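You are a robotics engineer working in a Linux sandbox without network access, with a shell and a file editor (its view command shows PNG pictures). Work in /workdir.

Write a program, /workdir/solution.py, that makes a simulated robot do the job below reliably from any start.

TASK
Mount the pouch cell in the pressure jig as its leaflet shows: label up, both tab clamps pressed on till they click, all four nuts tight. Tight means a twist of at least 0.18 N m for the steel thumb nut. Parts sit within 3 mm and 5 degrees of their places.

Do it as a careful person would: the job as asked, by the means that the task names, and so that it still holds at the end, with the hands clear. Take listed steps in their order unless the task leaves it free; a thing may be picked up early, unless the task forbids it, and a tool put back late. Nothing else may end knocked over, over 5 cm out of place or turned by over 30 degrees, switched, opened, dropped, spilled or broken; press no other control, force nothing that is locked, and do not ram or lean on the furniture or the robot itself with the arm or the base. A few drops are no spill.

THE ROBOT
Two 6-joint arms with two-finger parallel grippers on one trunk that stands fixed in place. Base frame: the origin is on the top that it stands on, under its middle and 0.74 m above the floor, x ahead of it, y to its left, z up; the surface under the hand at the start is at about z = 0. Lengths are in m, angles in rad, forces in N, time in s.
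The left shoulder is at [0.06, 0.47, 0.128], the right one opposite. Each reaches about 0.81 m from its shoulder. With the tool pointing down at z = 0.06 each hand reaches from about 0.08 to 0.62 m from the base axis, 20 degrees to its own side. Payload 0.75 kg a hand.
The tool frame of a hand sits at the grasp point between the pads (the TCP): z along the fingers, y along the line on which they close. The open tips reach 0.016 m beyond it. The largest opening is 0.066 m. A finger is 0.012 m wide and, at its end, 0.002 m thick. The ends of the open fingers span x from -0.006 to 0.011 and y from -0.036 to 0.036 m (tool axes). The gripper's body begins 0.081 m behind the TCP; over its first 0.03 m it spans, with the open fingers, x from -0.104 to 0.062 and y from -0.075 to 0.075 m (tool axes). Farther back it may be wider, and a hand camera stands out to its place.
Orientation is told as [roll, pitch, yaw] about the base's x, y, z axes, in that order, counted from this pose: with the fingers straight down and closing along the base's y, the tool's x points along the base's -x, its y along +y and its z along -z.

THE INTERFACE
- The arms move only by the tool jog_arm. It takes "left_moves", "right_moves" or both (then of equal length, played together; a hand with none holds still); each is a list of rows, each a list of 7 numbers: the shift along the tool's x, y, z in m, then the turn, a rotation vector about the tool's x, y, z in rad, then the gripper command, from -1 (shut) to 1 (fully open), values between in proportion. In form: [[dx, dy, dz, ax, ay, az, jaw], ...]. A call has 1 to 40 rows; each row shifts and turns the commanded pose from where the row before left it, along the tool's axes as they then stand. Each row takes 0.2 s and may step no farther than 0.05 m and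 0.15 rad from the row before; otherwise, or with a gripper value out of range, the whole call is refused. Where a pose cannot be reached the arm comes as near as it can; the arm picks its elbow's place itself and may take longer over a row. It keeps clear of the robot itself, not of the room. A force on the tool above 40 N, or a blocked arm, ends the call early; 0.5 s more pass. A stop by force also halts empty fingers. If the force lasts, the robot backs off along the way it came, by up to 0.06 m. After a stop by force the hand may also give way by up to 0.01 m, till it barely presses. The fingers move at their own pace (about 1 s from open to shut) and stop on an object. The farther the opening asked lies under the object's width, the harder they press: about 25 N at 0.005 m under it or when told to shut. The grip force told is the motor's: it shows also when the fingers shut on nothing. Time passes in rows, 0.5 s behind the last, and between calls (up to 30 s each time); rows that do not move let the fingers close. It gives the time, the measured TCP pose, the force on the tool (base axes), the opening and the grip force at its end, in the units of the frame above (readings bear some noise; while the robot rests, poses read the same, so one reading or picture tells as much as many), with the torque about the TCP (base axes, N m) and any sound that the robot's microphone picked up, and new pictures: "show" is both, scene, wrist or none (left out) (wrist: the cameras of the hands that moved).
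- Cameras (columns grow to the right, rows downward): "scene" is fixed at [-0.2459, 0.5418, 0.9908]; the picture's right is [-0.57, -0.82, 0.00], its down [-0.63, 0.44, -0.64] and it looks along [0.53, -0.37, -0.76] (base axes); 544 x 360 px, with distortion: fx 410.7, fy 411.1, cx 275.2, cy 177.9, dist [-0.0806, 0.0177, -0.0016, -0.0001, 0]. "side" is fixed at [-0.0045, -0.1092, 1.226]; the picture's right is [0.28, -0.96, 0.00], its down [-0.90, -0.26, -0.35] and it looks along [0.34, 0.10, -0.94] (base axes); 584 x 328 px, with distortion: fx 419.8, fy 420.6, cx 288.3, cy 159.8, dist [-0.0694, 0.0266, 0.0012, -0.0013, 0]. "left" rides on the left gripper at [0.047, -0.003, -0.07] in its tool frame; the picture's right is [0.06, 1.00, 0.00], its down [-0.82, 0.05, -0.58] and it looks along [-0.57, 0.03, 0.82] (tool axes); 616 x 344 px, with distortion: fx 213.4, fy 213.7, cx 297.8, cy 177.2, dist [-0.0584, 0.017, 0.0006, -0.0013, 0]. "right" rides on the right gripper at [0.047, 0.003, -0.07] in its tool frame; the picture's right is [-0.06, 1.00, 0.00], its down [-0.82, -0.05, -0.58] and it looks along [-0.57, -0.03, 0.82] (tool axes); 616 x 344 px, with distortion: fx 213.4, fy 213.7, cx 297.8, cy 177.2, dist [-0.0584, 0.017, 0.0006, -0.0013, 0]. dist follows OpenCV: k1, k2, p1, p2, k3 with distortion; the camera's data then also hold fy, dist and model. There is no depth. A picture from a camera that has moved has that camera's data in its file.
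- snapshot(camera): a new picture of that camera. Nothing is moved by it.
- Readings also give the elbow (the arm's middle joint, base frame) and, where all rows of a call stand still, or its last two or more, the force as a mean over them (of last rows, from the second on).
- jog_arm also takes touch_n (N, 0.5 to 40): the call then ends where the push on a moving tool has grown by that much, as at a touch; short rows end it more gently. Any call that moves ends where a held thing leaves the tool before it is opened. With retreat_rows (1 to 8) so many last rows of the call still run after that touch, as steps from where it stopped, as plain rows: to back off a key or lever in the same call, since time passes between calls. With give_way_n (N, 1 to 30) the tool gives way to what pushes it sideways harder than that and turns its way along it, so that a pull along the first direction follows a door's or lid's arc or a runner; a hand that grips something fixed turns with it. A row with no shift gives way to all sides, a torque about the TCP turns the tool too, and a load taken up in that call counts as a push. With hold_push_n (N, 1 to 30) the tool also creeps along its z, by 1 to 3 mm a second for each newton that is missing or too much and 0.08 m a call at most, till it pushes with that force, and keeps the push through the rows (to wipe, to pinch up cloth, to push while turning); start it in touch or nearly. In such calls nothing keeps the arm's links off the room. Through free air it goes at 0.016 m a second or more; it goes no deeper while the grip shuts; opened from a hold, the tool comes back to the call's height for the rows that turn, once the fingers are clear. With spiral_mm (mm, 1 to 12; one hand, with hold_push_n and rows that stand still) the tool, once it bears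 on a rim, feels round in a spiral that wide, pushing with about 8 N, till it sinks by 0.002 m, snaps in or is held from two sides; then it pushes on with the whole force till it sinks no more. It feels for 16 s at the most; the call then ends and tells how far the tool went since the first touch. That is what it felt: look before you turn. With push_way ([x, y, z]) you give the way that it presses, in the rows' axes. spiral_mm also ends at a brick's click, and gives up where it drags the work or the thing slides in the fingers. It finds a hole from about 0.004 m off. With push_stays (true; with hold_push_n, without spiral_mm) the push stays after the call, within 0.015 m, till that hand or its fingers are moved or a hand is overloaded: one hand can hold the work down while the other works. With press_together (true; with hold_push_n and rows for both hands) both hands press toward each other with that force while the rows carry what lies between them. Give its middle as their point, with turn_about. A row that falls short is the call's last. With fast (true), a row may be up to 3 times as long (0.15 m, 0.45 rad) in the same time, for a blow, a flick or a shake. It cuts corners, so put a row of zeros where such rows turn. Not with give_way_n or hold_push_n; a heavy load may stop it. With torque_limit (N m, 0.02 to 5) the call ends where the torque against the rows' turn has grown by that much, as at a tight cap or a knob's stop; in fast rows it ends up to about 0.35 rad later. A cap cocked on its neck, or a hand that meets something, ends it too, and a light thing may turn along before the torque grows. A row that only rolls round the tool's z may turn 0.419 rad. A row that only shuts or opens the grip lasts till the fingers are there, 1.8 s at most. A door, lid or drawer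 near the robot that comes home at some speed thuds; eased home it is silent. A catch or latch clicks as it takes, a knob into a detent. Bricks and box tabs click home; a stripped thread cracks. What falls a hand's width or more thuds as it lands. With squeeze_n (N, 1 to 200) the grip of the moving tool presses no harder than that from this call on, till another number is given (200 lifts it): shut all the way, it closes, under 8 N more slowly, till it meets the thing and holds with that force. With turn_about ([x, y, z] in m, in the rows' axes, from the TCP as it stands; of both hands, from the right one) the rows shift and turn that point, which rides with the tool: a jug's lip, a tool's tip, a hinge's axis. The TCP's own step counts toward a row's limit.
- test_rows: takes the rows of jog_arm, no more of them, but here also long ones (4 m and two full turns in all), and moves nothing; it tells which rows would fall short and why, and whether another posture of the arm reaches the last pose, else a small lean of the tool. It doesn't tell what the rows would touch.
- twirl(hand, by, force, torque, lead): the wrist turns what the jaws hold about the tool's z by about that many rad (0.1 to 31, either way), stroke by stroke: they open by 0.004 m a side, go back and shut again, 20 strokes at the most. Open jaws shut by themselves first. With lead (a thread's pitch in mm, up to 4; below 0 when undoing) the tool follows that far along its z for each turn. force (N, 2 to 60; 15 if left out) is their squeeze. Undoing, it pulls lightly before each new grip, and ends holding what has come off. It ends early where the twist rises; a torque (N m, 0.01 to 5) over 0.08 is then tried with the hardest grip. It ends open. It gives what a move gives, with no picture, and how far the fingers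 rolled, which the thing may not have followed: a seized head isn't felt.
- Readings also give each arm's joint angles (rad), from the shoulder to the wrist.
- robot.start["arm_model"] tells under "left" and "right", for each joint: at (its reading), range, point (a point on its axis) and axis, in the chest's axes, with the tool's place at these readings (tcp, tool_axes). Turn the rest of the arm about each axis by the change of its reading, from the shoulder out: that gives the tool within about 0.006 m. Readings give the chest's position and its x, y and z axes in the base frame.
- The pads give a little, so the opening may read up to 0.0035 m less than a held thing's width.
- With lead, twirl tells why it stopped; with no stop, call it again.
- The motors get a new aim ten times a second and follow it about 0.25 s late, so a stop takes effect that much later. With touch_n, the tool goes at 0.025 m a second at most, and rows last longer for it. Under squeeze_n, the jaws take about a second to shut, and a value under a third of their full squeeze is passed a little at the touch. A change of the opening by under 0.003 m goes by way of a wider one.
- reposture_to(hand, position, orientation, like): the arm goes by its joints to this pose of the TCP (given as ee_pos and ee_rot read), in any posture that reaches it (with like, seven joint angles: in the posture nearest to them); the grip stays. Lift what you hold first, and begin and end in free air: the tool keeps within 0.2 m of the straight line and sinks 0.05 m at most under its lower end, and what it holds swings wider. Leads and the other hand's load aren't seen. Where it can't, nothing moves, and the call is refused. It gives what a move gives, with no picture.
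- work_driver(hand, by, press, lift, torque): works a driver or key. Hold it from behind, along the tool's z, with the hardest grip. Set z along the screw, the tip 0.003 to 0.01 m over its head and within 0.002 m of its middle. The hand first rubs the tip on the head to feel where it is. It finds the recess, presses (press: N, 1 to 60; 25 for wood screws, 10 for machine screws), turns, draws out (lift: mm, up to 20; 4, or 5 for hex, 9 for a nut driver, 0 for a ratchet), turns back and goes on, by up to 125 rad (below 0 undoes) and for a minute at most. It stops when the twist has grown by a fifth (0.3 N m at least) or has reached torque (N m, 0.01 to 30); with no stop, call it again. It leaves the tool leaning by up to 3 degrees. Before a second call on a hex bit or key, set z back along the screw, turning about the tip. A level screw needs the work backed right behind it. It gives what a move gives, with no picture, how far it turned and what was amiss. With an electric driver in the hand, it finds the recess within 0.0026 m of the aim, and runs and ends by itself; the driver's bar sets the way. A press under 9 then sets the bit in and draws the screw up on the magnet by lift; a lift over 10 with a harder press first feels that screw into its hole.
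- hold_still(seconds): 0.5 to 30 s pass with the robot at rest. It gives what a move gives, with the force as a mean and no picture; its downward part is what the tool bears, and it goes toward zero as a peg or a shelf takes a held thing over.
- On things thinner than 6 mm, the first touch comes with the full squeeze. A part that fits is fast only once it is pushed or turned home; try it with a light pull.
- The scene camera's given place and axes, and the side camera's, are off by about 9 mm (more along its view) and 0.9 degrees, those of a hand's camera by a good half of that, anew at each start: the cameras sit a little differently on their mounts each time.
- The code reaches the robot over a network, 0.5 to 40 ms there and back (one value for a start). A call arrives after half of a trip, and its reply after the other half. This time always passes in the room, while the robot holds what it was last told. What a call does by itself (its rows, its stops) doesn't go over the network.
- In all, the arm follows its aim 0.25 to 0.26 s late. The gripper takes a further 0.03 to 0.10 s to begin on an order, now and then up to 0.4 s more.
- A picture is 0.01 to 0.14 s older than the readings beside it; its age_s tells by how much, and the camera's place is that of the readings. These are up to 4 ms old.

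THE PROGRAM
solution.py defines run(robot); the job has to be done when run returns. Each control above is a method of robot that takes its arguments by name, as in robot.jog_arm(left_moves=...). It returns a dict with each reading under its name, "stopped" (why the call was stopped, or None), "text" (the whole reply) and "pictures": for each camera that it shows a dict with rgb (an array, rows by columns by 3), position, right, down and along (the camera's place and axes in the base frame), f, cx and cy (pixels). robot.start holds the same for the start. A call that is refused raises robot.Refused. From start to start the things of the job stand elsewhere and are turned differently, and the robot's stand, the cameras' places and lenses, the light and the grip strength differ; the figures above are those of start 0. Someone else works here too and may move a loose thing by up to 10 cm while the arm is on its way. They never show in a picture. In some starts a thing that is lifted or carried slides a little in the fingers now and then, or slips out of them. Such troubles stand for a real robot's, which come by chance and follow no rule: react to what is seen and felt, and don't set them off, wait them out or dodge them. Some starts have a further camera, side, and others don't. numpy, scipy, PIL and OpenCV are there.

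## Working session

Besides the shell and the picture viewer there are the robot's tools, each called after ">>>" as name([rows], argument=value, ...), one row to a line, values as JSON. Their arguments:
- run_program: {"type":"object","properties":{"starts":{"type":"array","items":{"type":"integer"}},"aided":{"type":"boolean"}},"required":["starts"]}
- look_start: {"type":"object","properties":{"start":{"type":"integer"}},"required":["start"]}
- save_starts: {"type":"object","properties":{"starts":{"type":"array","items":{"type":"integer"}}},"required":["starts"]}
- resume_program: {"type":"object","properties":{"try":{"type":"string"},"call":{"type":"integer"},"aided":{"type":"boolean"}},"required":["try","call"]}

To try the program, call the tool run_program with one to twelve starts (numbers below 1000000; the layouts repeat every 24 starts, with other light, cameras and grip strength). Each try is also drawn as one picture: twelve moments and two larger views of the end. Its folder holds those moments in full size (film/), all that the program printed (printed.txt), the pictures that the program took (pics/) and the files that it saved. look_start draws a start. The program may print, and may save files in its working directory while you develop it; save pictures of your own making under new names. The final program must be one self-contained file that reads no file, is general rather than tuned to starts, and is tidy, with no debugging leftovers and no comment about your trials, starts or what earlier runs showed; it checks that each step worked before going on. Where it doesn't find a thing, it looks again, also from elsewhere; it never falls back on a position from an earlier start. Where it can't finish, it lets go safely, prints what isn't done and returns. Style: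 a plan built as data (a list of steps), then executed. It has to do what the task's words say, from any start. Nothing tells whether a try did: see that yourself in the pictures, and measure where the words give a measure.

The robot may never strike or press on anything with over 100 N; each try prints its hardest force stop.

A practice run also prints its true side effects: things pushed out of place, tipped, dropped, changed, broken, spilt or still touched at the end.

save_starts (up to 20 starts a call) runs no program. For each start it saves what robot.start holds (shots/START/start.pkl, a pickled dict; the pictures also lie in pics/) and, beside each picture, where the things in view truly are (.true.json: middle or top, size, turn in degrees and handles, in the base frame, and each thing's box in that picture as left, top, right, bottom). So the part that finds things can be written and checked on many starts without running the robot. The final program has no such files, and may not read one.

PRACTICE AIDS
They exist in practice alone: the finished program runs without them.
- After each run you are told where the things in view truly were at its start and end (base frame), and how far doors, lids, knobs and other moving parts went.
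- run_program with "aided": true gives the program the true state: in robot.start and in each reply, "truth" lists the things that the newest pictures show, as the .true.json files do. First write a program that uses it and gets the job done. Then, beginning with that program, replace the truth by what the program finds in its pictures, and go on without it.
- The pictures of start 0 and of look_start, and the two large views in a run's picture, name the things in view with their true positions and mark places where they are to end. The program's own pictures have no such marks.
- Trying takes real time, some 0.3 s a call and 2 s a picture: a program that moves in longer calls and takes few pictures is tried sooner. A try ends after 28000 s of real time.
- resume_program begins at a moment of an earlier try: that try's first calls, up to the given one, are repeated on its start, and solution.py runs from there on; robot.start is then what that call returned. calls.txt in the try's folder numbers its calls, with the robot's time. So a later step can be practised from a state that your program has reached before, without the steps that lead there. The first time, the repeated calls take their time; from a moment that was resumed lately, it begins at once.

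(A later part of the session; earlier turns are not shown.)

```bash
cd /workdir && cat src/70_job.py
```

```text
# ---------------------------------------------------------------- looking, taking and carrying

# Poses from which the table is surveyed: bearing and reach from the shoulder, height, turn, pitch and roll.
SURVEY = [(-0.4, 0.48, 0.16, 0.7, -0.3, 0), (-0.3, 0.36, 0.15, 0.7, -0.45, 0), (0.0, 0.36, 0.15, -0.7, -0.45, 0),
          (-0.5, 0.45, 0.18, -1.3, -0.1, 0.25), (-0.75, 0.42, 0.2, -2.2, -0.1, 0), (-1.1, 0.2, 0.15, 0, -0.45, 0),
          (-1.45, 0.33, 0.22, -0.3, -0.35, 0), (-1.3, 0.44, 0.16, -0.3, -0.45, 0), (-1.25, 0.5, 0.15, -0.4, -0.3, 0),
          (-1.2, 0.55, 0.18, -0.7, 0.15, 0), (-1.0, 0.55, 0.2, -0.7, 0.25, 0), (-0.8, 0.6, 0.15, 0, 0.3, 0),
          (-0.8, 0.55, 0.18, 0, 0.15, 0), (-1.0, 0.5, 0.18, 1.2, -0.1, -0.25), (-0.7, 0.42, 0.2, 2.7, -0.1, 0),
          (-0.75, 0.34, 0.17, 1.2, -0.2, 0.3), (-0.6, 0.2, 0.17, 0.4, -0.4, 0), (-0.8, 0.36, 0.3, 0, -0.15, 0)]

ALOOF = 0.18                # so high over the jig the hand is clear even of a plate that stands up between the posts

# Ways in which a part may have slid between the fingertips, in the tool frame; the first is not at all.
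SLIDES = [frame((x * MM, 0, PINCH_DEPTH + z * MM), about(1, degrees * DEG)) @ frame((0, 0, -PINCH_DEPTH))
          for degrees in (0, -12, 12, -26, 26) for x, z in ((0, 0), (-4, 0), (4, 0), (0, 4))]


class Handler:
    """Finds, takes and carries parts."""

    def __init__(self, robot):
        self.arm = Arm(robot)
        self.rig = self.arm.rig
        self.bench = None
        self.held = None        # the body between the fingers
        self.grip = None
        self.fallen = None      # the body that has left the fingers, till the jig has been searched for it

    def tour(self, nudge=0.0):
        """Pictures of the whole work area; a nudge takes them from other places."""
        views = []
        for bearing, reach, height, turn, pitch, roll in SURVEY:
            place = self.rig.kinematics.shoulder * [1, 1, 0] + about(2, bearing) @ [reach - abs(nudge) / 15, 0, height]
            self.arm.swing(pointing_down(place, bearing + turn + nudge, pitch, roll))
            views.append(self.arm.look())
        return views

    def get_bearings(self):
        """Learns the errors of the arm and its camera, and where all things lie."""
        self.arm.resync()
        views = self.tour()
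        self.rig.balance(views)
        matches = match_features(views)
        if calibrate(self.rig, views, matches) < 150:
            raise Trouble("the pictures of the table do not fit together")
        self.bench = Bench(level_on_mat(self.rig, views), self.rig.kinematics.shoulder)
        self.bench.search(JIG, Evidence(views, *WORK_AREA), views)
        for jig in self.bench.loose(JIG):
            calibrate(self.rig, views, matches, (JIG.shape, fit(JIG.shape, jig.pose, views, [], doubt_of(2, 2, 2, 2))))
        self.bench = Bench(level_on_mat(self.rig, views), self.rig.kinematics.shoulder)
        self.take_stock(views)

    def take_stock(self, views):
        """Forgets the loose parts that are no longer where they were, and searches for all missing ones."""
        for body in [body for kind in KINDS[1:] for body in self.bench.loose(kind)]:
            if self.bench.shown(body, best_views(views, body.skin, 4)) < Bench.CONVINCING:
                self.bench.bodies.remove(body)
        evidence = Evidence(views, *WORK_AREA)
        for kind in KINDS:
            self.bench.search(kind, evidence, views)
            log(kind.name,[(b.middle[:2]/MM,round(b.score,2).__float__()) for b in self.bench.loose(kind)]) #DBG

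    def raised(self, pose, height):
        """Poses that lead straight up to a height, drawn in where the reach ends."""
        poses = []
        for z in np.linspace(pose[2, 3], height, int(max(0, height - pose[2, 3]) / 0.03 + 1.9))[1:]:
            pose = shifted(pose, (z - pose[2, 3]) * UP)
            inward = 5 * MM * unit((self.rig.kinematics.shoulder - pose[:3, 3]) * [1, 1, 0])
            pose = next((drawn for n in range(12) if self.rig.joints(drawn := shifted(pose, n * inward)) is not None),
                        pose)
            poses.append(pose)
        return poses

    def travel(self, goal):
        """Goes to a pose by the lowest way that leaves room round the hand and its load."""
        planner = Planner(self.rig, self.bench, self.held)
        start, gape = self.arm.tool, max(self.arm.opening, self.arm.jaws)
        load = self.held and inverse(self.grip.hold)
        ends = [(pose[:3, 3], planner.passage(pose, gape, load) - 3 * MM) for pose in (start, goal)]

        def clear(tool):
            needed = min(15 * MM, *(room + 0.25 * length(tool[:3, 3] - place) for place, room in ends))
            return planner.passage(tool, gape, load) > needed

        for height in (0.0, 0.08, 0.12, 0.16, 0.2):
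            up, down = self.raised(start, height), [goal, *self.raised(goal, height)][::-1]
            across = np.linspace(self.arm.joints(up[-1]) if up else self.arm.q, self.arm.joints(down[0]), 25)
            if all(clear(self.rig.tool(q)) for q in across):
                break
        corners = [*up, *up[-1:], *down[:-1][:1], *down]
        self.arm.swing(*corners, step=0.031 if self.held else 0.04)

    def look_round(self, body, nearest=0.08):
        """Three pictures of a body from different sides."""
        self.arm.jaws = WIDEST
        poses = Planner(self.rig, self.bench, Body(body.kind, body.pose)).viewpoints(nearest)
        views = []
        for pose in sorted(poses, key=lambda pose: -self.arm.q[5] * self.rig.joints(pose)[5]):
            self.travel(pose)
            views.append(self.arm.look())
        return views

    def inspect(self, body):
        """Finds a loose body anew in close pictures; gives None if it is not there."""
        views = self.look_round(body)
        self.bench.bodies.remove(body)
        evidence = Evidence(views, body.middle[:2] - 0.05, body.middle[:2] + 0.05)
        free = length(evidence.places - body.middle[:2]) < 0.03
        found = [self.bench.examine(body.kind, [body.pose], views, on_floor=False),
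                 *[self.bench.examine(body.kind, poses, views) for poses in evidence.proposals(body.kind, free, 1)]]
        for jig in self.bench.loose(JIG):
            if length((jig.middle - body.middle)[:2]) < 0.08 and max(map(score_of, found)) < 0.55:
                found += self.bench.rummage(body.kind, jig, views)
        found = max(found, key=score_of)
        log(' inspect',body.kind.name,found.middle/MM,'moved',(found.middle-body.middle)/MM,'lean %.0f score %.2f'%(lean(found.pose)/DEG,found.score),NCALL);SHOW(views,found) #DBG
        if found.score < Bench.CONVINCING:
            return None
        self.bench.bodies.append(found)
        return found

    def seek(self, kind, nudge):
        """Searches the table again and, if one of a kind is still missing, the jig."""
        self.clear_off()
        self.take_stock(self.tour(nudge))
        for jig in self.bench.loose(JIG) if self.bench.missing(kind) else ():
            self.bench.bodies += self.bench.rummage(kind, jig, self.look_round(jig, ALOOF))
            log(' rummaged',[(b.middle/MM,round(b.score,2).__float__()) for b in self.bench.loose(kind)],NCALL) #DBG

    def find(self, kind):
        """A loose part of a kind, freshly seen; one that lies on top of other things comes first."""
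        def untroubled(body):
            return sum(length(tool[:3, 3] - body.middle) < 0.025 for tool in self.bench.mishaps) < 2

        def urgency(body):
            return body.score + (self.bench.hover(kind, body.pose) > 8 * MM)

        for body in sorted(filter(untroubled, self.bench.loose(kind)), key=urgency)[-1:]:
            if body := self.inspect(body):
                return body
        for nudge in (0.0, 0.2, -0.2):
            self.seek(kind, nudge)
            for body in sorted(self.bench.loose(kind), key=urgency, reverse=True):
                if body := self.inspect(body):
                    return body
        raise Trouble(f"no loose {kind.name} is in sight")

    def clear_off(self):
        """Draws the empty hand up above everything."""
        if poses := self.raised(self.arm.tool, 0.19):
            self.arm.swing(*poses)
        self.arm.jaws = WIDEST

    def confirm(self, body):
        """Looks whether a body is still in its place, and sharpens its pose."""
        view = self.arm.look()
        blockers = self.bench.near(body.middle, 0.06, body)
        pose = fit(body.kind.shape, body.pose, [view], blockers, doubt_of(2, 0.3, 0.5, 3))
        score = agreement(body.kind.shape, pose, [view], blockers)
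        log('  confirm',(pose-body.pose)[:3,3]/MM,'%.2f'%score) #DBG
        body.pose = pose
        SHOW([view],body) #DBG
        if score < min(0.5 * body.score, 1.2 * Bench.CONVINCING):
            raise Trouble(f"the {body.kind.name} is no longer where it was")

    def take(self, body, grip):
        """Closes the fingers on a body and lifts it."""
        arm = self.arm
        arm.jaws = grip.gape
        self.travel(shifted(body.pose @ grip.taking, LIFT * UP))
        if abs(arm.opening - grip.gape) > 1.5 * MM:
            arm.open(grip.gape)
        self.confirm(body)
        arm.glide(shifted(body.pose @ grip.taking, 0.6 * LIFT * UP))
        arm.glide(shifted(body.pose @ grip.taking, 4 * MM * UP))
        self.confirm(body)
        around = body.pose @ grip.taking
        arm.settle(around, 0.7 * MM)
        if length(arm.miss(around)) > 4 * MM:
            raise Trouble(f"the fingers do not get down round the {body.kind.name}")
        arm.open(grip.width - SQUEEZE)
        grip.hold = grip.hold @ twist(untwist(inverse(around) @ arm.tool) * [1, 0, 1, 0, 1, 0])
        self.held, self.grip = body, grip
        log('  closed %.1f %.1fN'%(arm.opening/MM,arm.reply['left_gripper_force'])) #DBG
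        if not self.holding():
            raise Trouble(f"the fingers have not closed on the {body.kind.name} as they should")
        arm.glide(*self.raised(arm.tool, arm.tool[2, 3] + 0.9 * LIFT))
        self.check_hold(arm.look())

    def holding(self):
        return -4.5 * MM < self.arm.opening - self.grip.width < 2.5 * MM

    def check_hold(self, view, must_show=True):
        """Measures how the held part sits in the fingers; gives the angle by which it has turned in them."""
        body, grip, shape = self.held, self.grip, self.held.kind.shape
        if not self.holding():
            raise Trouble(f"the fingers do not hold the {body.kind.name} as they should")
        found = []
        for slide in SLIDES:
            pose = fit(shape, view.tool @ slide @ inverse(grip.hold), [view], [], doubt_of(2, 1, 4, 4), (8, 4, 2, 2))
            found.append((edge_agreement(shape, pose, [view], []), pose))
            if found[0][0] > 0.56:
                break
        score, pose = clearly_best(found)
        d=untwist(grip.hold@inverse(view.tool)@pose);log('  hold',d[:3]/MM,d[3:]/DEG,'%.2f/%.2f n%d'%(score,found[0][0],len(found)),'open %.1f'%(self.arm.opening/MM),NCALL);SHOW([view],Body(body.kind,pose)) #DBG
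        if score < Bench.CONVINCING:
            if must_show:
                raise Trouble(f"the {body.kind.name} is not to be seen in the fingers")
            return 0.0
        before, grip.hold = grip.hold, inverse(pose) @ view.tool
        body.pose = pose
        return length(untwist(inverse(before) @ grip.hold)[3:])

    def let_go(self, slack, rise=LIFT):
        """Opens the fingers a little and draws them off upward."""
        self.held.pose = self.arm.tool @ inverse(self.grip.hold)
        self.held = None
        self.arm.open(self.grip.width + slack)
        self.arm.glide(*self.raised(self.arm.tool, self.arm.tool[2, 3] + rise), step=12 * MM)

    def set_down(self):
        """Puts the held part on a free place."""
        for _ in range(3):
            end = Planner(self.rig, self.bench, self.held).landing(self.grip)
            self.travel(shifted(end @ self.grip.hold, LIFT * UP))
            if self.check_hold(self.arm.look(), must_show=False) < 4 * DEG:
                break
        self.arm.glide(shifted(end @ self.grip.hold, 6 * MM * UP))
        self.arm.push(end @ self.grip.hold)
        self.let_go(12 * MM)

    def fetch(self, kind, seat):
        """Gets a part into the fingers, square for its seat; awkward ones are first set down handily."""
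        body = self.find(kind)
        for _ in range(5):
            planner = Planner(self.rig, self.bench, body)
            direct = planner.choose([(seat @ spin, 0) for spin in kind.spins()], True)
            detour = None if direct and direct.cost < 6 else planner.detour()
            log(' plan',direct and round(direct.cost,1),detour and (round(detour.cost,1).item(),round(lean(body.pose@detour.hold)/DEG))) #DBG
            if direct and (not detour or direct.cost < detour.cost + 4):
                return self.take(body, direct)
            if not detour:
                break
            self.take(body, detour)
            self.set_down()
            body = self.inspect(body) or self.find(kind)
        body.score = 0.0
        raise Trouble(f"there is no way to grip the {kind.name}")

    def recover(self):
        """Gets the hand empty and above everything after an attempt that went wrong."""
        arm = self.arm
        if self.bench:
            self.bench.mishaps.append(arm.goal)
        if self.held:
            self.held.pose = arm.tool @ inverse(self.grip.hold)
            if not self.holding():
                self.held.pose, self.held.score = self.bench.laid_flat(self.held.kind, self.held.pose), 1.0
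                self.held, self.fallen = None, self.held
        if not self.held:
            arm.open(arm.opening + 8 * MM)
        for pose in self.raised(arm.tool, 0.16)[-1:]:
            arm.push(pose, 10 * MM)
        arm.resync()
        if self.held:
            self.set_down()
        self.clear_off()

    def lower_load(self):
        """Lowers a part that is still in the fingers till it touches."""
        if self.held:
            height = self.bench.hover(self.held.kind, self.arm.tool @ inverse(self.grip.hold))
            self.arm.push(shifted(self.arm.tool, -height * UP), touch_n=12)

    def release_load(self):
        if self.held:
            self.let_go(12 * MM)
```

```bash
cd /workdir && cat src/80_mount.py src/90_run.py
```

```text
# ---------------------------------------------------------------- mounting

NUDGES = MM * np.vstack([np.zeros((2, 3)), 0.7 * spokes(4), 1.4 * spokes(6)])
GUIDE_MOUTH = 22 * MM       # over the base; from there the guides lead a pad or the cell down
LOWEST_TIP = 20.3 * MM      # with the fingertips any lower, the wide-open fingers come down on the posts
BLADE = 9 * MM
LEAD_IN = 3.5 * MM          # the bare tip of a post, over which a nut slides
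PITCH = 1.25 * MM
# Ways in which the jig may have been pushed; the first is not at all.
SHOVES = [frame(offset, about(2, degrees * DEG))
          for degrees in (0, -7, 7) for offset in MM * np.vstack([np.zeros(3), 8 * spokes(6)])]
WOUND = 2.75                # how far the wrist rolls either way in a stroke
SLACK = 4.0                 # so many rad short of the top plate a nut is left until all are on
SNUG = 0.12                 # N m
TIGHT = 0.19, 0.25          # N m: the least that passes, and what is aimed for if the fingers have the strength
GRIP_LEVER = 0.0102         # the twist at which the fingers slip on a nut, for each newton of their squeeze


class Fitter(Handler):
    """Mounts parts on the jig."""

    def __init__(self, robot):
        super().__init__(robot)
        self.unsure = None          # the part last brought to the jig and its seat, till it is seen to sit there
        self.bites = {}             # for the nuts that resist: the wrist's angle at which the fingers catch the knurl

    @property
    def jig(self):
        for jig in self.bench.loose(JIG):
            return jig
        raise Trouble("the jig is not in sight")

    def mounted(self, kind, place):
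        return next((body for body in self.bench.bodies if body.kind is kind and body.seat is not None
                     and length(body.seat[:2, 3] - MM * np.array(place[:2])) < 5 * MM), None)

    def survey(self):
        self.get_bearings()
        if not self.refit_jig(self.look_round(self.jig)):
            raise Trouble("the jig is not where it seemed to be")

    def refit_jig(self, views):
        """Follows the jig by its own edges and those of the parts on it; tells whether the pictures show it."""
        jig = self.jig
        riders = [body for body in self.bench.bodies if body.seat is not None]
        whole = Shape(*JIG.shape.pieces, *[piece.moved(body.seat) for body in riders for piece in body.kind.shape.pieces])
        blockers = self.bench.near(jig.middle, 0.1, jig, *riders)

        def fitted(start, doubt):
            pose = fit(whole, start, views, blockers, doubt, (8, 4, 2))
            return agreement(whole, pose, views, blockers), pose

        sliding, rocking = doubt_of(2, 0.01, 0.01, 1.5), doubt_of(2, 2, 2, 1.5)
        score, pose = fitted(jig.pose, sliding)
        s0=score #DBG
        if score < 1.5 * Bench.CONVINCING:
            score, pose = clearly_best([(score, pose), *[fitted(jig.pose @ shove, sliding) for shove in SHOVES[1:]]])
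        s1=score #DBG
        rocked = fitted(pose, rocking)
        tilted = len(views) > 1 and max(lean(pose), lean(rocked[1])) > 1 * DEG
        score, pose = max((score, pose), rocked, key=first) if tilted else clearly_best([(score, pose), rocked])
        d=untwist(inverse(jig.pose)@pose);log('  jig',d[:3]/MM,d[3:]/DEG,'%.2f %.2f %.2f'%(s0,s1,score)) #DBG
        if score > Bench.CONVINCING:
            jig.pose = pose
        for body in riders:
            body.pose = jig.pose @ body.seat
        return score > Bench.CONVINCING

    def recover(self):
        """Empties the hand, then makes sure of the jig: it may have been pushed, or a part may lie on it."""
        super().recover()
        for nudge in (0.0, 0.2, -0.2) if self.bench else ():
            if self.bench.loose(JIG) and self.review_jig():
                break
            views, before = self.tour(nudge), self.bench.loose(JIG)
            self.bench.bodies = [body for body in self.bench.bodies if body.kind is not JIG]
            self.bench.search(JIG, Evidence(views, *WORK_AREA), views)
            self.bench.bodies += [] if self.bench.loose(JIG) else before

    def review_jig(self):
        """Looks at the jig, and on it for a part that fell near it; tells whether the pictures show the jig."""
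        fallen, self.fallen = self.fallen, None
        if not fallen or length((fallen.middle - self.jig.middle)[:2]) > 0.13:
            return self.refit_jig(self.look_round(self.jig))
        self.bench.bodies.remove(fallen)
        views = self.look_round(self.jig, ALOOF)
        for found in self.bench.rummage(fallen.kind, self.jig, views):
            fallen.pose = found.pose
        log(' fallen',fallen.middle/MM,'lean %.0f'%(lean(fallen.pose)/DEG),['%.2f'%b.score for b in self.bench.last],NCALL);SHOW(views,fallen) #DBG
        self.bench.bodies.append(fallen)
        return self.refit_jig(views)

    def over(self, seat, height):
        """The tool pose that has the held part so high over its seat."""
        return self.jig.pose @ seat @ frame(height * UP, about(0, self.held.kind.dip)) @ self.grip.hold

    def height_over(self, seat):
        return (inverse(self.jig.pose @ seat) @ self.arm.tool @ inverse(self.grip.hold))[2, 3]

    def insist_on_hold(self, least):
        """Makes sure that the part is still square in the fingers, and at least so deep between them."""
        overlap = FINGERTIP[2] - carry(inverse(self.grip.hold), self.held.kind.shape.top)[2]
        if overlap < least or lean(self.grip.hold) > 14 * DEG:
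            raise Trouble(f"the {self.held.kind.name} has slid too far in the fingers")

    def sight(self):
        """Measures the held part and the jig in one picture, and gives that picture."""
        view = self.arm.look()
        self.check_hold(view)
        self.insist_on_hold(-MM)
        bare = in_sight(view, self.jig.skin, [(self.held.kind.shape, self.held.pose)])[1].mean()
        log('  bare %.2f'%bare) #DBG
        if bare > 0.2 and not self.refit_jig([view]):
            raise Trouble("the jig is not where it was")
        return view

    def bring(self, kind, place, mouth, release=0.0):
        """Fetches a part and holds it just over the mouth of its place; gives the seat with the turn chosen."""
        self.fetch(kind, self.jig.pose @ frame(MM * np.array(place) + release * UP, about(0, kind.dip)))
        self.insist_on_hold(2.2 * MM)
        seat = frame(MM * np.array(place)) @ turned(heading(inverse(self.jig.pose) @ self.grip.end))
        self.unsure = self.held, seat
        among_posts = abs(place[1]) < 45
        above = self.over(seat, (POST_HEIGHT + 22 - place[2]) * MM if among_posts else mouth + 30 * MM)
        behind = above @ frame((-20 * MM, 0, 0))
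        self.travel(behind if among_posts and self.rig.joints(behind) is not None else above)
        view = self.sight()
        if kind is NUT:
            post = self.jig.pose @ frame(seat[:3, 3] * [1, 1, 0])
            tip = fit(post_tip_shape(), post, [view], [(NUT.shape, self.held.pose)], doubt_of(1.5, 0.01, 0.01, 0.01))
            seat = shifted(seat, (inverse(post) @ tip)[:3, 3])
            log('  post',(inverse(post) @ tip)[:3, 3]/MM,'%.2f'%agreement(post_tip_shape(),tip,[view],[]),NCALL) #DBG
        self.arm.glide(shifted(self.over(seat, 0), (self.arm.tool - self.over(seat, 0))[2, 3] * UP),
                       self.over(seat, mouth + 7 * MM))
        self.check_hold(self.arm.look())
        return seat

    def enter(self, seat, mouth, depth):
        """Lowers the held part by some depth into the mouth of its seat; from the rim it lifts and tries beside."""
        for nudge in NUDGES:
            aimed = shifted(seat, nudge)
            self.arm.settle(self.over(aimed, mouth + 2 * MM), 0.7 * MM)
            self.arm.push(self.over(aimed, mouth - depth))
            log('   enter',nudge[:2]/MM,self.arm.miss(self.over(seat, mouth - depth))/MM,self.arm.reply['left_ft_force']) #DBG
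            short = self.arm.miss(self.over(seat, mouth - depth))
            if short[2] < 2.8 * MM and length(short[:2]) < 4 * MM:
                return
            self.arm.push(self.over(seat, mouth + 7 * MM))
            self.sight()
        raise Trouble(f"the {self.held.kind.name} does not go onto its seat")

    def sits(self, body, seat, views):
        """Whether pictures show a body on its seat; where they show it near there, that becomes its pose."""
        self.refit_jig(views)
        shape, blockers = body.kind.shape, self.bench.near(self.jig.middle, 0.1, body)
        pose = fit(shape, self.jig.pose @ seat, views, blockers, doubt_of(2, 2, 3, 3))
        score = agreement(shape, pose, views, blockers)
        off = inverse(self.jig.pose @ seat) @ pose
        d=untwist(off);log(' VERIFY',len(views),d[:3]/MM,d[3:]/DEG,'%.2f'%score,NCALL);SHOW(views,Body(body.kind,pose)) #DBG
        if score < (Bench.CERTAIN if len(views) == 1 else Bench.CONVINCING):
            return False
        body.pose, body.score = pose, score
        raised = (carry(off, shape.skin) - shape.skin)[:, 2].max()
        return (length(off[:2, 3]) < 2.3 * MM and (not body.kind.period or abs(heading(off)) < 4 * DEG)
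                and -3.5 * MM < raised < (2.2 if len(views) == 1 else 3.1) * MM)

    def verify(self, body, seat):
        """Books a body as mounted if it is seen on its seat, at a glance or from all round."""
        self.arm.open(WIDEST)
        body.seat = None
        if (self.sits(body, seat, [self.arm.look()])
                or self.sits(body, seat, self.look_round(Body(body.kind, self.jig.pose @ seat)))):
            body.seat, body.pose, self.unsure = seat, self.jig.pose @ seat, None
        return body.seat is not None

    def sits_after_all(self):
        """Whether the part of an attempt that went wrong has come to sit on its place nonetheless."""
        return self.unsure is not None and self.unsure[0] in self.bench.bodies and self.verify(*self.unsure)

    def see_home(self, body, seat, force):
        """Makes sure that a part just let go sits on its seat; if it only rides high it is pressed down."""
        if self.verify(body, seat):
            return
        if length((body.pose - self.jig.pose @ seat)[:2, 3]) < 3 * MM:
            self.press_down(body, seat, force)
            if self.verify(body, seat):
                return
        raise Trouble(f"the {body.kind.name} does not sit on its place")

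    def press_down(self, body, seat, force):
        """Presses on the middle of a body with the shut fingertips."""
        top = self.jig.pose @ seat @ frame(body.kind.shape.top)
        touch = Planner(self.rig, self.bench, body).poke(top)
        self.arm.open(POKING)
        self.travel(shifted(touch, 30 * MM * UP))
        self.arm.glide(shifted(touch, 10 * MM * UP))
        self.arm.push(shifted(touch, -MM * UP), 2 * MM)
        self.arm.press(force)
        log('   pressed',self.arm.miss(touch)/MM,self.arm.reply['left_ft_force']) #DBG
        self.arm.push(shifted(touch, 70 * MM * UP), 10 * MM)

    def lay_in(self, kind, place):
        """Lays a pad or the cell between the guides."""
        if self.sits_after_all():
            return
        mouth = GUIDE_MOUTH - place[2] * MM
        seat = self.bring(kind, place, mouth + 5.5 * MM, mouth)
        body, tip = self.held, carry(self.grip.hold, FINGERTIP * UP)
        if abs(tip[1]) > 4 * MM:
            raise Trouble(f"the {kind.name} has slid too far in the fingers")
        release = max(LOWEST_TIP - tip[2] - seat[2, 3], MM)
        self.arm.settle(self.over(seat, mouth + 4.5 * MM), 0.6 * MM)
        self.arm.push(self.over(seat, release), 3 * MM)
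        log('   laid','%.1f'%(release/MM),tip/MM,self.arm.miss(self.over(seat,release))/MM,self.arm.reply['left_ft_force']) #DBG
        self.let_go(4 * MM, 80 * MM)
        self.see_home(body, seat, 3)

    def clip_on(self, kind, place):
        """Presses a clamp onto its terminal till it clicks; one that will not is taken off and put on anew."""
        if clamp := self.mounted(kind, place):
            clamp.seat = None
        if not self.sits_after_all():
            seat = self.bring(kind, place, BLADE)
            clamp, catches = self.held, self.arm.catches
            self.enter(seat, BLADE, 6.5 * MM)
            self.arm.push(self.over(seat, -1.5 * MM), 2 * MM)
            log('   clip',self.arm.miss(self.over(seat,0))/MM,self.arm.reply['left_ft_force']) #DBG
            for _ in range(3):
                if self.arm.catches <= catches:
                    self.arm.press(4)
                    log('   clip +',self.arm.miss(self.over(seat,0))/MM,self.arm.reply['left_ft_force']) #DBG
            self.let_go(5 * MM, 50 * MM)
            self.see_home(clamp, seat, 10)
        self.keep_clipped()

    def keep_clipped(self):
        """Presses on the mounted clamps in turn till all their catches have been heard to take."""
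        clamps = [body for body in reversed(self.bench.bodies)
                  if body.kind in (RED_CLAMP, BLACK_CLAMP) and body.seat is not None]
        for force, clamp in itertools.product((10, 18), clamps):
            if self.arm.catches < len(clamps):
                self.press_down(clamp, clamp.seat, force)
        if self.arm.catches < len(clamps):
            raise Trouble("a clamp does not click onto its terminal")

    def thread_on(self, kind, place):
        """Lowers a plate or a spring down the posts."""
        if self.sits_after_all():
            return
        mouth = (POST_HEIGHT - place[2]) * MM
        seat = self.bring(kind, place, mouth)
        body = self.held
        self.enter(seat, mouth, 7 * MM)
        self.arm.push(self.over(seat, 0), 5 * MM)
        log('   down',self.arm.miss(self.over(seat,0))/MM,self.arm.reply['left_ft_force']) #DBG
        if self.height_over(seat) > 4 * MM:
            raise Trouble(f"the {kind.name} does not go all the way down")
        self.let_go(7 * MM, mouth + 20 * MM)
        if not self.verify(body, seat):
            raise Trouble(f"the {kind.name} does not sit on its place")

    def round_nut(self, nut, start, end, pitch=0.0, step=0.4):
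        """Joint angles that take the fingers round a nut, from one angle of the wrist to another."""
        def tool(yaw, sunk):
            return (nut.pose @ pointing_down(MM * np.array(NUT_PINCH.point) - sunk * UP, yaw)
                    @ frame((-NUT_PINCH.ahead * MM, 0, -PINCH_DEPTH)))

        straight = self.rig.kinematics.bearing(nut.middle) - heading(nut.pose)
        straight -= self.arm.joints(tool(straight, 0))[5]
        return [self.arm.joints(tool(straight + angle, pitch * (start - angle) / (2 * np.pi)))
                for angle in np.linspace(start, end, int(abs(end - start) / step) + 2)]

    def spot_nut(self, nut):
        """Finds a nut on its post anew, and with it the axis to turn about."""
        view = self.arm.look()
        self.refit_jig([view])
        seen = fit(NUT.shape, nut.pose, [view], [], doubt_of(2, 1, 0.3, 1), (10, 5, 2))
        score = edge_agreement(NUT.shape, seen, [view], [])
        off = (inverse(nut.pose) @ seen)[:3, 3]
        log('   nut',off/MM,'z %.1f %.2f'%((nut.seat[2,3]+off[2])/MM,score),NCALL,TRUTH(self,nut));SHOW([view],Body(NUT,seen)) #DBG
        if score < Bench.CONVINCING or length(off[:2]) > 4 * MM:
            raise Trouble("the nut is not to be seen on its post")
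        if abs(off[2]) > 1.8 * MM:      # for less, the count of turns tells its height better
            nut.seat = shifted(nut.seat, 0.7 * off[2] * UP)
        nut.pose = self.jig.pose @ nut.seat @ frame(off * [1, 1, 0])

    def reach_nut(self, nut):
        """Brings the open fingers, wound back, round a nut on its post."""
        arm = self.arm
        arm.jaws = (NUT_PINCH.width + 14) * MM
        start = np.clip(self.bites.pop(nut, WOUND), 0, WOUND)
        self.travel(shifted(self.rig.tool(self.round_nut(nut, start, start)[0]), LIFT * UP))
        self.spot_nut(nut)
        around = self.rig.tool(self.round_nut(nut, start, start)[0])
        arm.glide(shifted(around, 16 * MM * UP))
        arm.glide(around)
        arm.settle(around, MM)
        self.spot_nut(nut)

    def wind_back(self, nut):
        self.arm.jaws = (NUT_PINCH.width + 10) * MM
        self.arm.follow(self.round_nut(nut, self.arm.q[5], WOUND), wait=2, fast=True)
        log('   back',self.arm.miss(self.arm.goal)/MM) #DBG
        self.arm.learn()
        self.spot_nut(nut)

    def turn_nut(self, nut, angle, torque, step):
        """Grips a nut and turns it on by an angle; gives the angle at which it resisted that torque, or infinity."""
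        arm, start = self.arm, self.arm.q[5]
        arm.open(NUT_PINCH.width * MM - SQUEEZE)
        if abs(arm.opening - (NUT_PINCH.width - 1) * MM) > 3 * MM:
            raise Trouble("the fingers have not closed on the nut")
        log('   grip %.1f %.1fN'%(arm.opening/MM,arm.reply['left_gripper_force']),carry(inverse(arm.tool),nut.middle)/MM,arm.reply['left_ft_force']) #DBG
        arm.follow(self.round_nut(nut, start, start - angle, PITCH, step), fast=True, torque_limit=torque)
        free = start - arm.q[5] if arm.resisted else np.inf
        log('   turn',nut.seat[:2,3]/MM,'%.2f of %.1f lim %.2f %s z %.2f T %.3f op %.1f'%(start-arm.q[5],angle,torque,arm.resisted,nut.seat[2,3]/MM,arm.reply['left_torque'][2],arm.opening/MM),carry(inverse(arm.tool),nut.middle)/MM,arm.reply['left_ft_force']) #DBG
        if arm.resisted and torque > SNUG:
            # The wrist overruns the stop and comes back, which may undo the nut a little.
            way, opening = self.round_nut(nut, arm.q[5], arm.q[5] - 0.24, PITCH, step), arm.opening
            arm.play([arm.aim + q - way[0] for q in way[1:]])
            slipped = arm.opening > opening + 0.7 * MM
            self.bites[nut] = start - free if slipped else arm.q[5]
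            log('   on %.2f T %.3f op %.1f'%(start-arm.q[5],arm.reply['left_torque'][2],arm.opening/MM),carry(inverse(arm.tool),nut.middle)/MM,arm.reply['left_ft_force']) #DBG
        sunk = frame(PITCH * (arm.q[5] - start) / (2 * np.pi) * UP)
        nut.seat, nut.pose = nut.seat @ sunk, nut.pose @ sunk
        return free

    def leave_nut(self):
        self.arm.open((NUT_PINCH.width + 12) * MM)
        self.arm.push(shifted(self.arm.tool, LIFT * UP), 10 * MM)
        self.arm.resync()

    def screw_on(self, kind, place):
        """Sets a nut on its post and runs it down to just over the top plate, which is to stay level."""
        self.sits_after_all()
        nut = self.mounted(kind, place)
        if nut and self.verify(nut, nut.seat):
            self.reach_nut(nut)
        else:
            seat = self.bring(kind, (*place[:2], POST_HEIGHT - LEAD_IN / MM), LEAD_IN)
            self.enter(seat, LEAD_IN, 4.5 * MM)
            nut, self.held, self.unsure = self.held, None, None
            nut.seat, nut.pose = frame((*MM * np.array(place[:2]), seat[2, 3])), self.jig.pose @ seat
        for _ in range(12):
            left = angle_to(nut, place) - SLACK
            stroke = np.clip(left, 0.1, self.arm.q[5] + WOUND)
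            resisted = self.turn_nut(nut, stroke, SNUG, 0.4 if left > 5 else 0.25) < np.inf
            if left < stroke + 0.3 or resisted and left < 6:
                return self.leave_nut()
            self.wind_back(nut)
        raise Trouble("the nut does not run down its post")

    def tighten(self, places):
        """Gives the nuts a short stroke each, round after round, till in one round all resist almost at once."""
        due = places
        for torque in np.linspace(np.clip(GRIP_LEVER * self.arm.strength, *TIGHT), TIGHT[0], 20).tolist():
            free = []
            for place in due:
                nut = self.mounted(NUT, place)
                self.reach_nut(nut)
                stroke = np.clip(0.3 * angle_to(nut, place) + 1, 0.8, 2.2)
                free.append(self.turn_nut(nut, stroke, torque, 0.07 * stroke / 0.8))
                self.leave_nut()
            if due == places and max(free) < 0.22:
                return print(f"All four nuts resist a twist of {torque:.2f} N m.")
            due = [place for place, angle in zip(due, free) if angle == np.inf] or places
        raise Trouble("the nuts do not get tight")


def angle_to(nut, place):
    """How far a nut has to be turned to come down to a place."""
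    return 2 * np.pi * (nut.seat[2, 3] - place[2] * MM) / PITCH


# ---------------------------------------------------------------- the plan

ATTEMPTS = 7


@dataclass
class Step:
    words: str
    action: object      # a method of Fitter; it raises Trouble unless it sees or feels that it has worked
    arguments: tuple = ()


def build_plan():
    """The steps in the leaflet's order; places are in mm from the middle of the cell's bed."""
    posts = list(enumerate(POSTS, 1))
    return [
        Step("look the table over", Fitter.survey),
        Step("lay in the lower pad", Fitter.lay_in, (PAD, (0, 0, 0))),
        Step("lay in the cell, label up", Fitter.lay_in, (CELL, (0, 0, 8))),
        Step("press on the red clamp", Fitter.clip_on, (RED_CLAMP, (16, -68.5, 13.5))),
        Step("press on the black clamp", Fitter.clip_on, (BLACK_CLAMP, (-16, -68.5, 13.5))),
        Step("lay in the upper pad", Fitter.lay_in, (PAD, (0, 0, 18))),
        Step("put on the pressure plate", Fitter.thread_on, (PRESSURE_PLATE, (0, 0, 26))),
        *[Step(f"put on spring {n}", Fitter.thread_on, (SPRING, (*post, 34.5))) for n, post in posts],
        Step("put on the top plate", Fitter.thread_on, (TOP_PLATE, (0, 0, 64))),
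        *[Step(f"screw on nut {n}", Fitter.screw_on, (NUT, (*post, 72))) for n, post in posts],
        Step("tighten the nuts crosswise", Fitter.tighten, ([(*post, 72) for post in POSTS],)),
        Step("see that both clamps hold", Fitter.keep_clipped),
    ]


LEAVING = [Step("lower what is still held", Fitter.lower_load), Step("let go", Fitter.release_load),
           Step("draw the hand clear", Fitter.clear_off)]


def succeeds(robot, words, action, *arguments):
    try:
        action(*arguments)
    except (Trouble, robot.Refused, ArithmeticError, LookupError, ValueError, cv2.error) as trouble:
        if not isinstance(trouble,Trouble): log('CRASH',traceback.format_exc()) #DBG
        print(f"{words}: {trouble}")
        log('TROUBLE',words,trouble,NCALL,[f.name for f in traceback.extract_tb(trouble.__traceback__)][1:]) #DBG
        return False
    return True


def carry_out(robot, fitter, step):
    """Tries a step till it has worked; after each failure the hand is emptied and drawn clear."""
    for _ in range(ATTEMPTS):
        if succeeds(robot, step.words, step.action, fitter, *step.arguments):
            return True
        if not any(succeeds(robot, "get clear", fitter.recover) for _ in range(3)):
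            break
    return False


def run(robot):
    fitter = Fitter(robot)
    steps = build_plan()
    steps = BEGIN(fitter, steps) #DBG
    while steps and carry_out(robot, fitter, steps[0]):
        steps.pop(0)
        DONE(fitter, steps) #DBG
    for step in LEAVING:
        succeeds(robot, step.words, step.action, fitter)
    print("Not done: " + "; ".join(step.words for step in steps) if steps else "The cell is mounted.")
```

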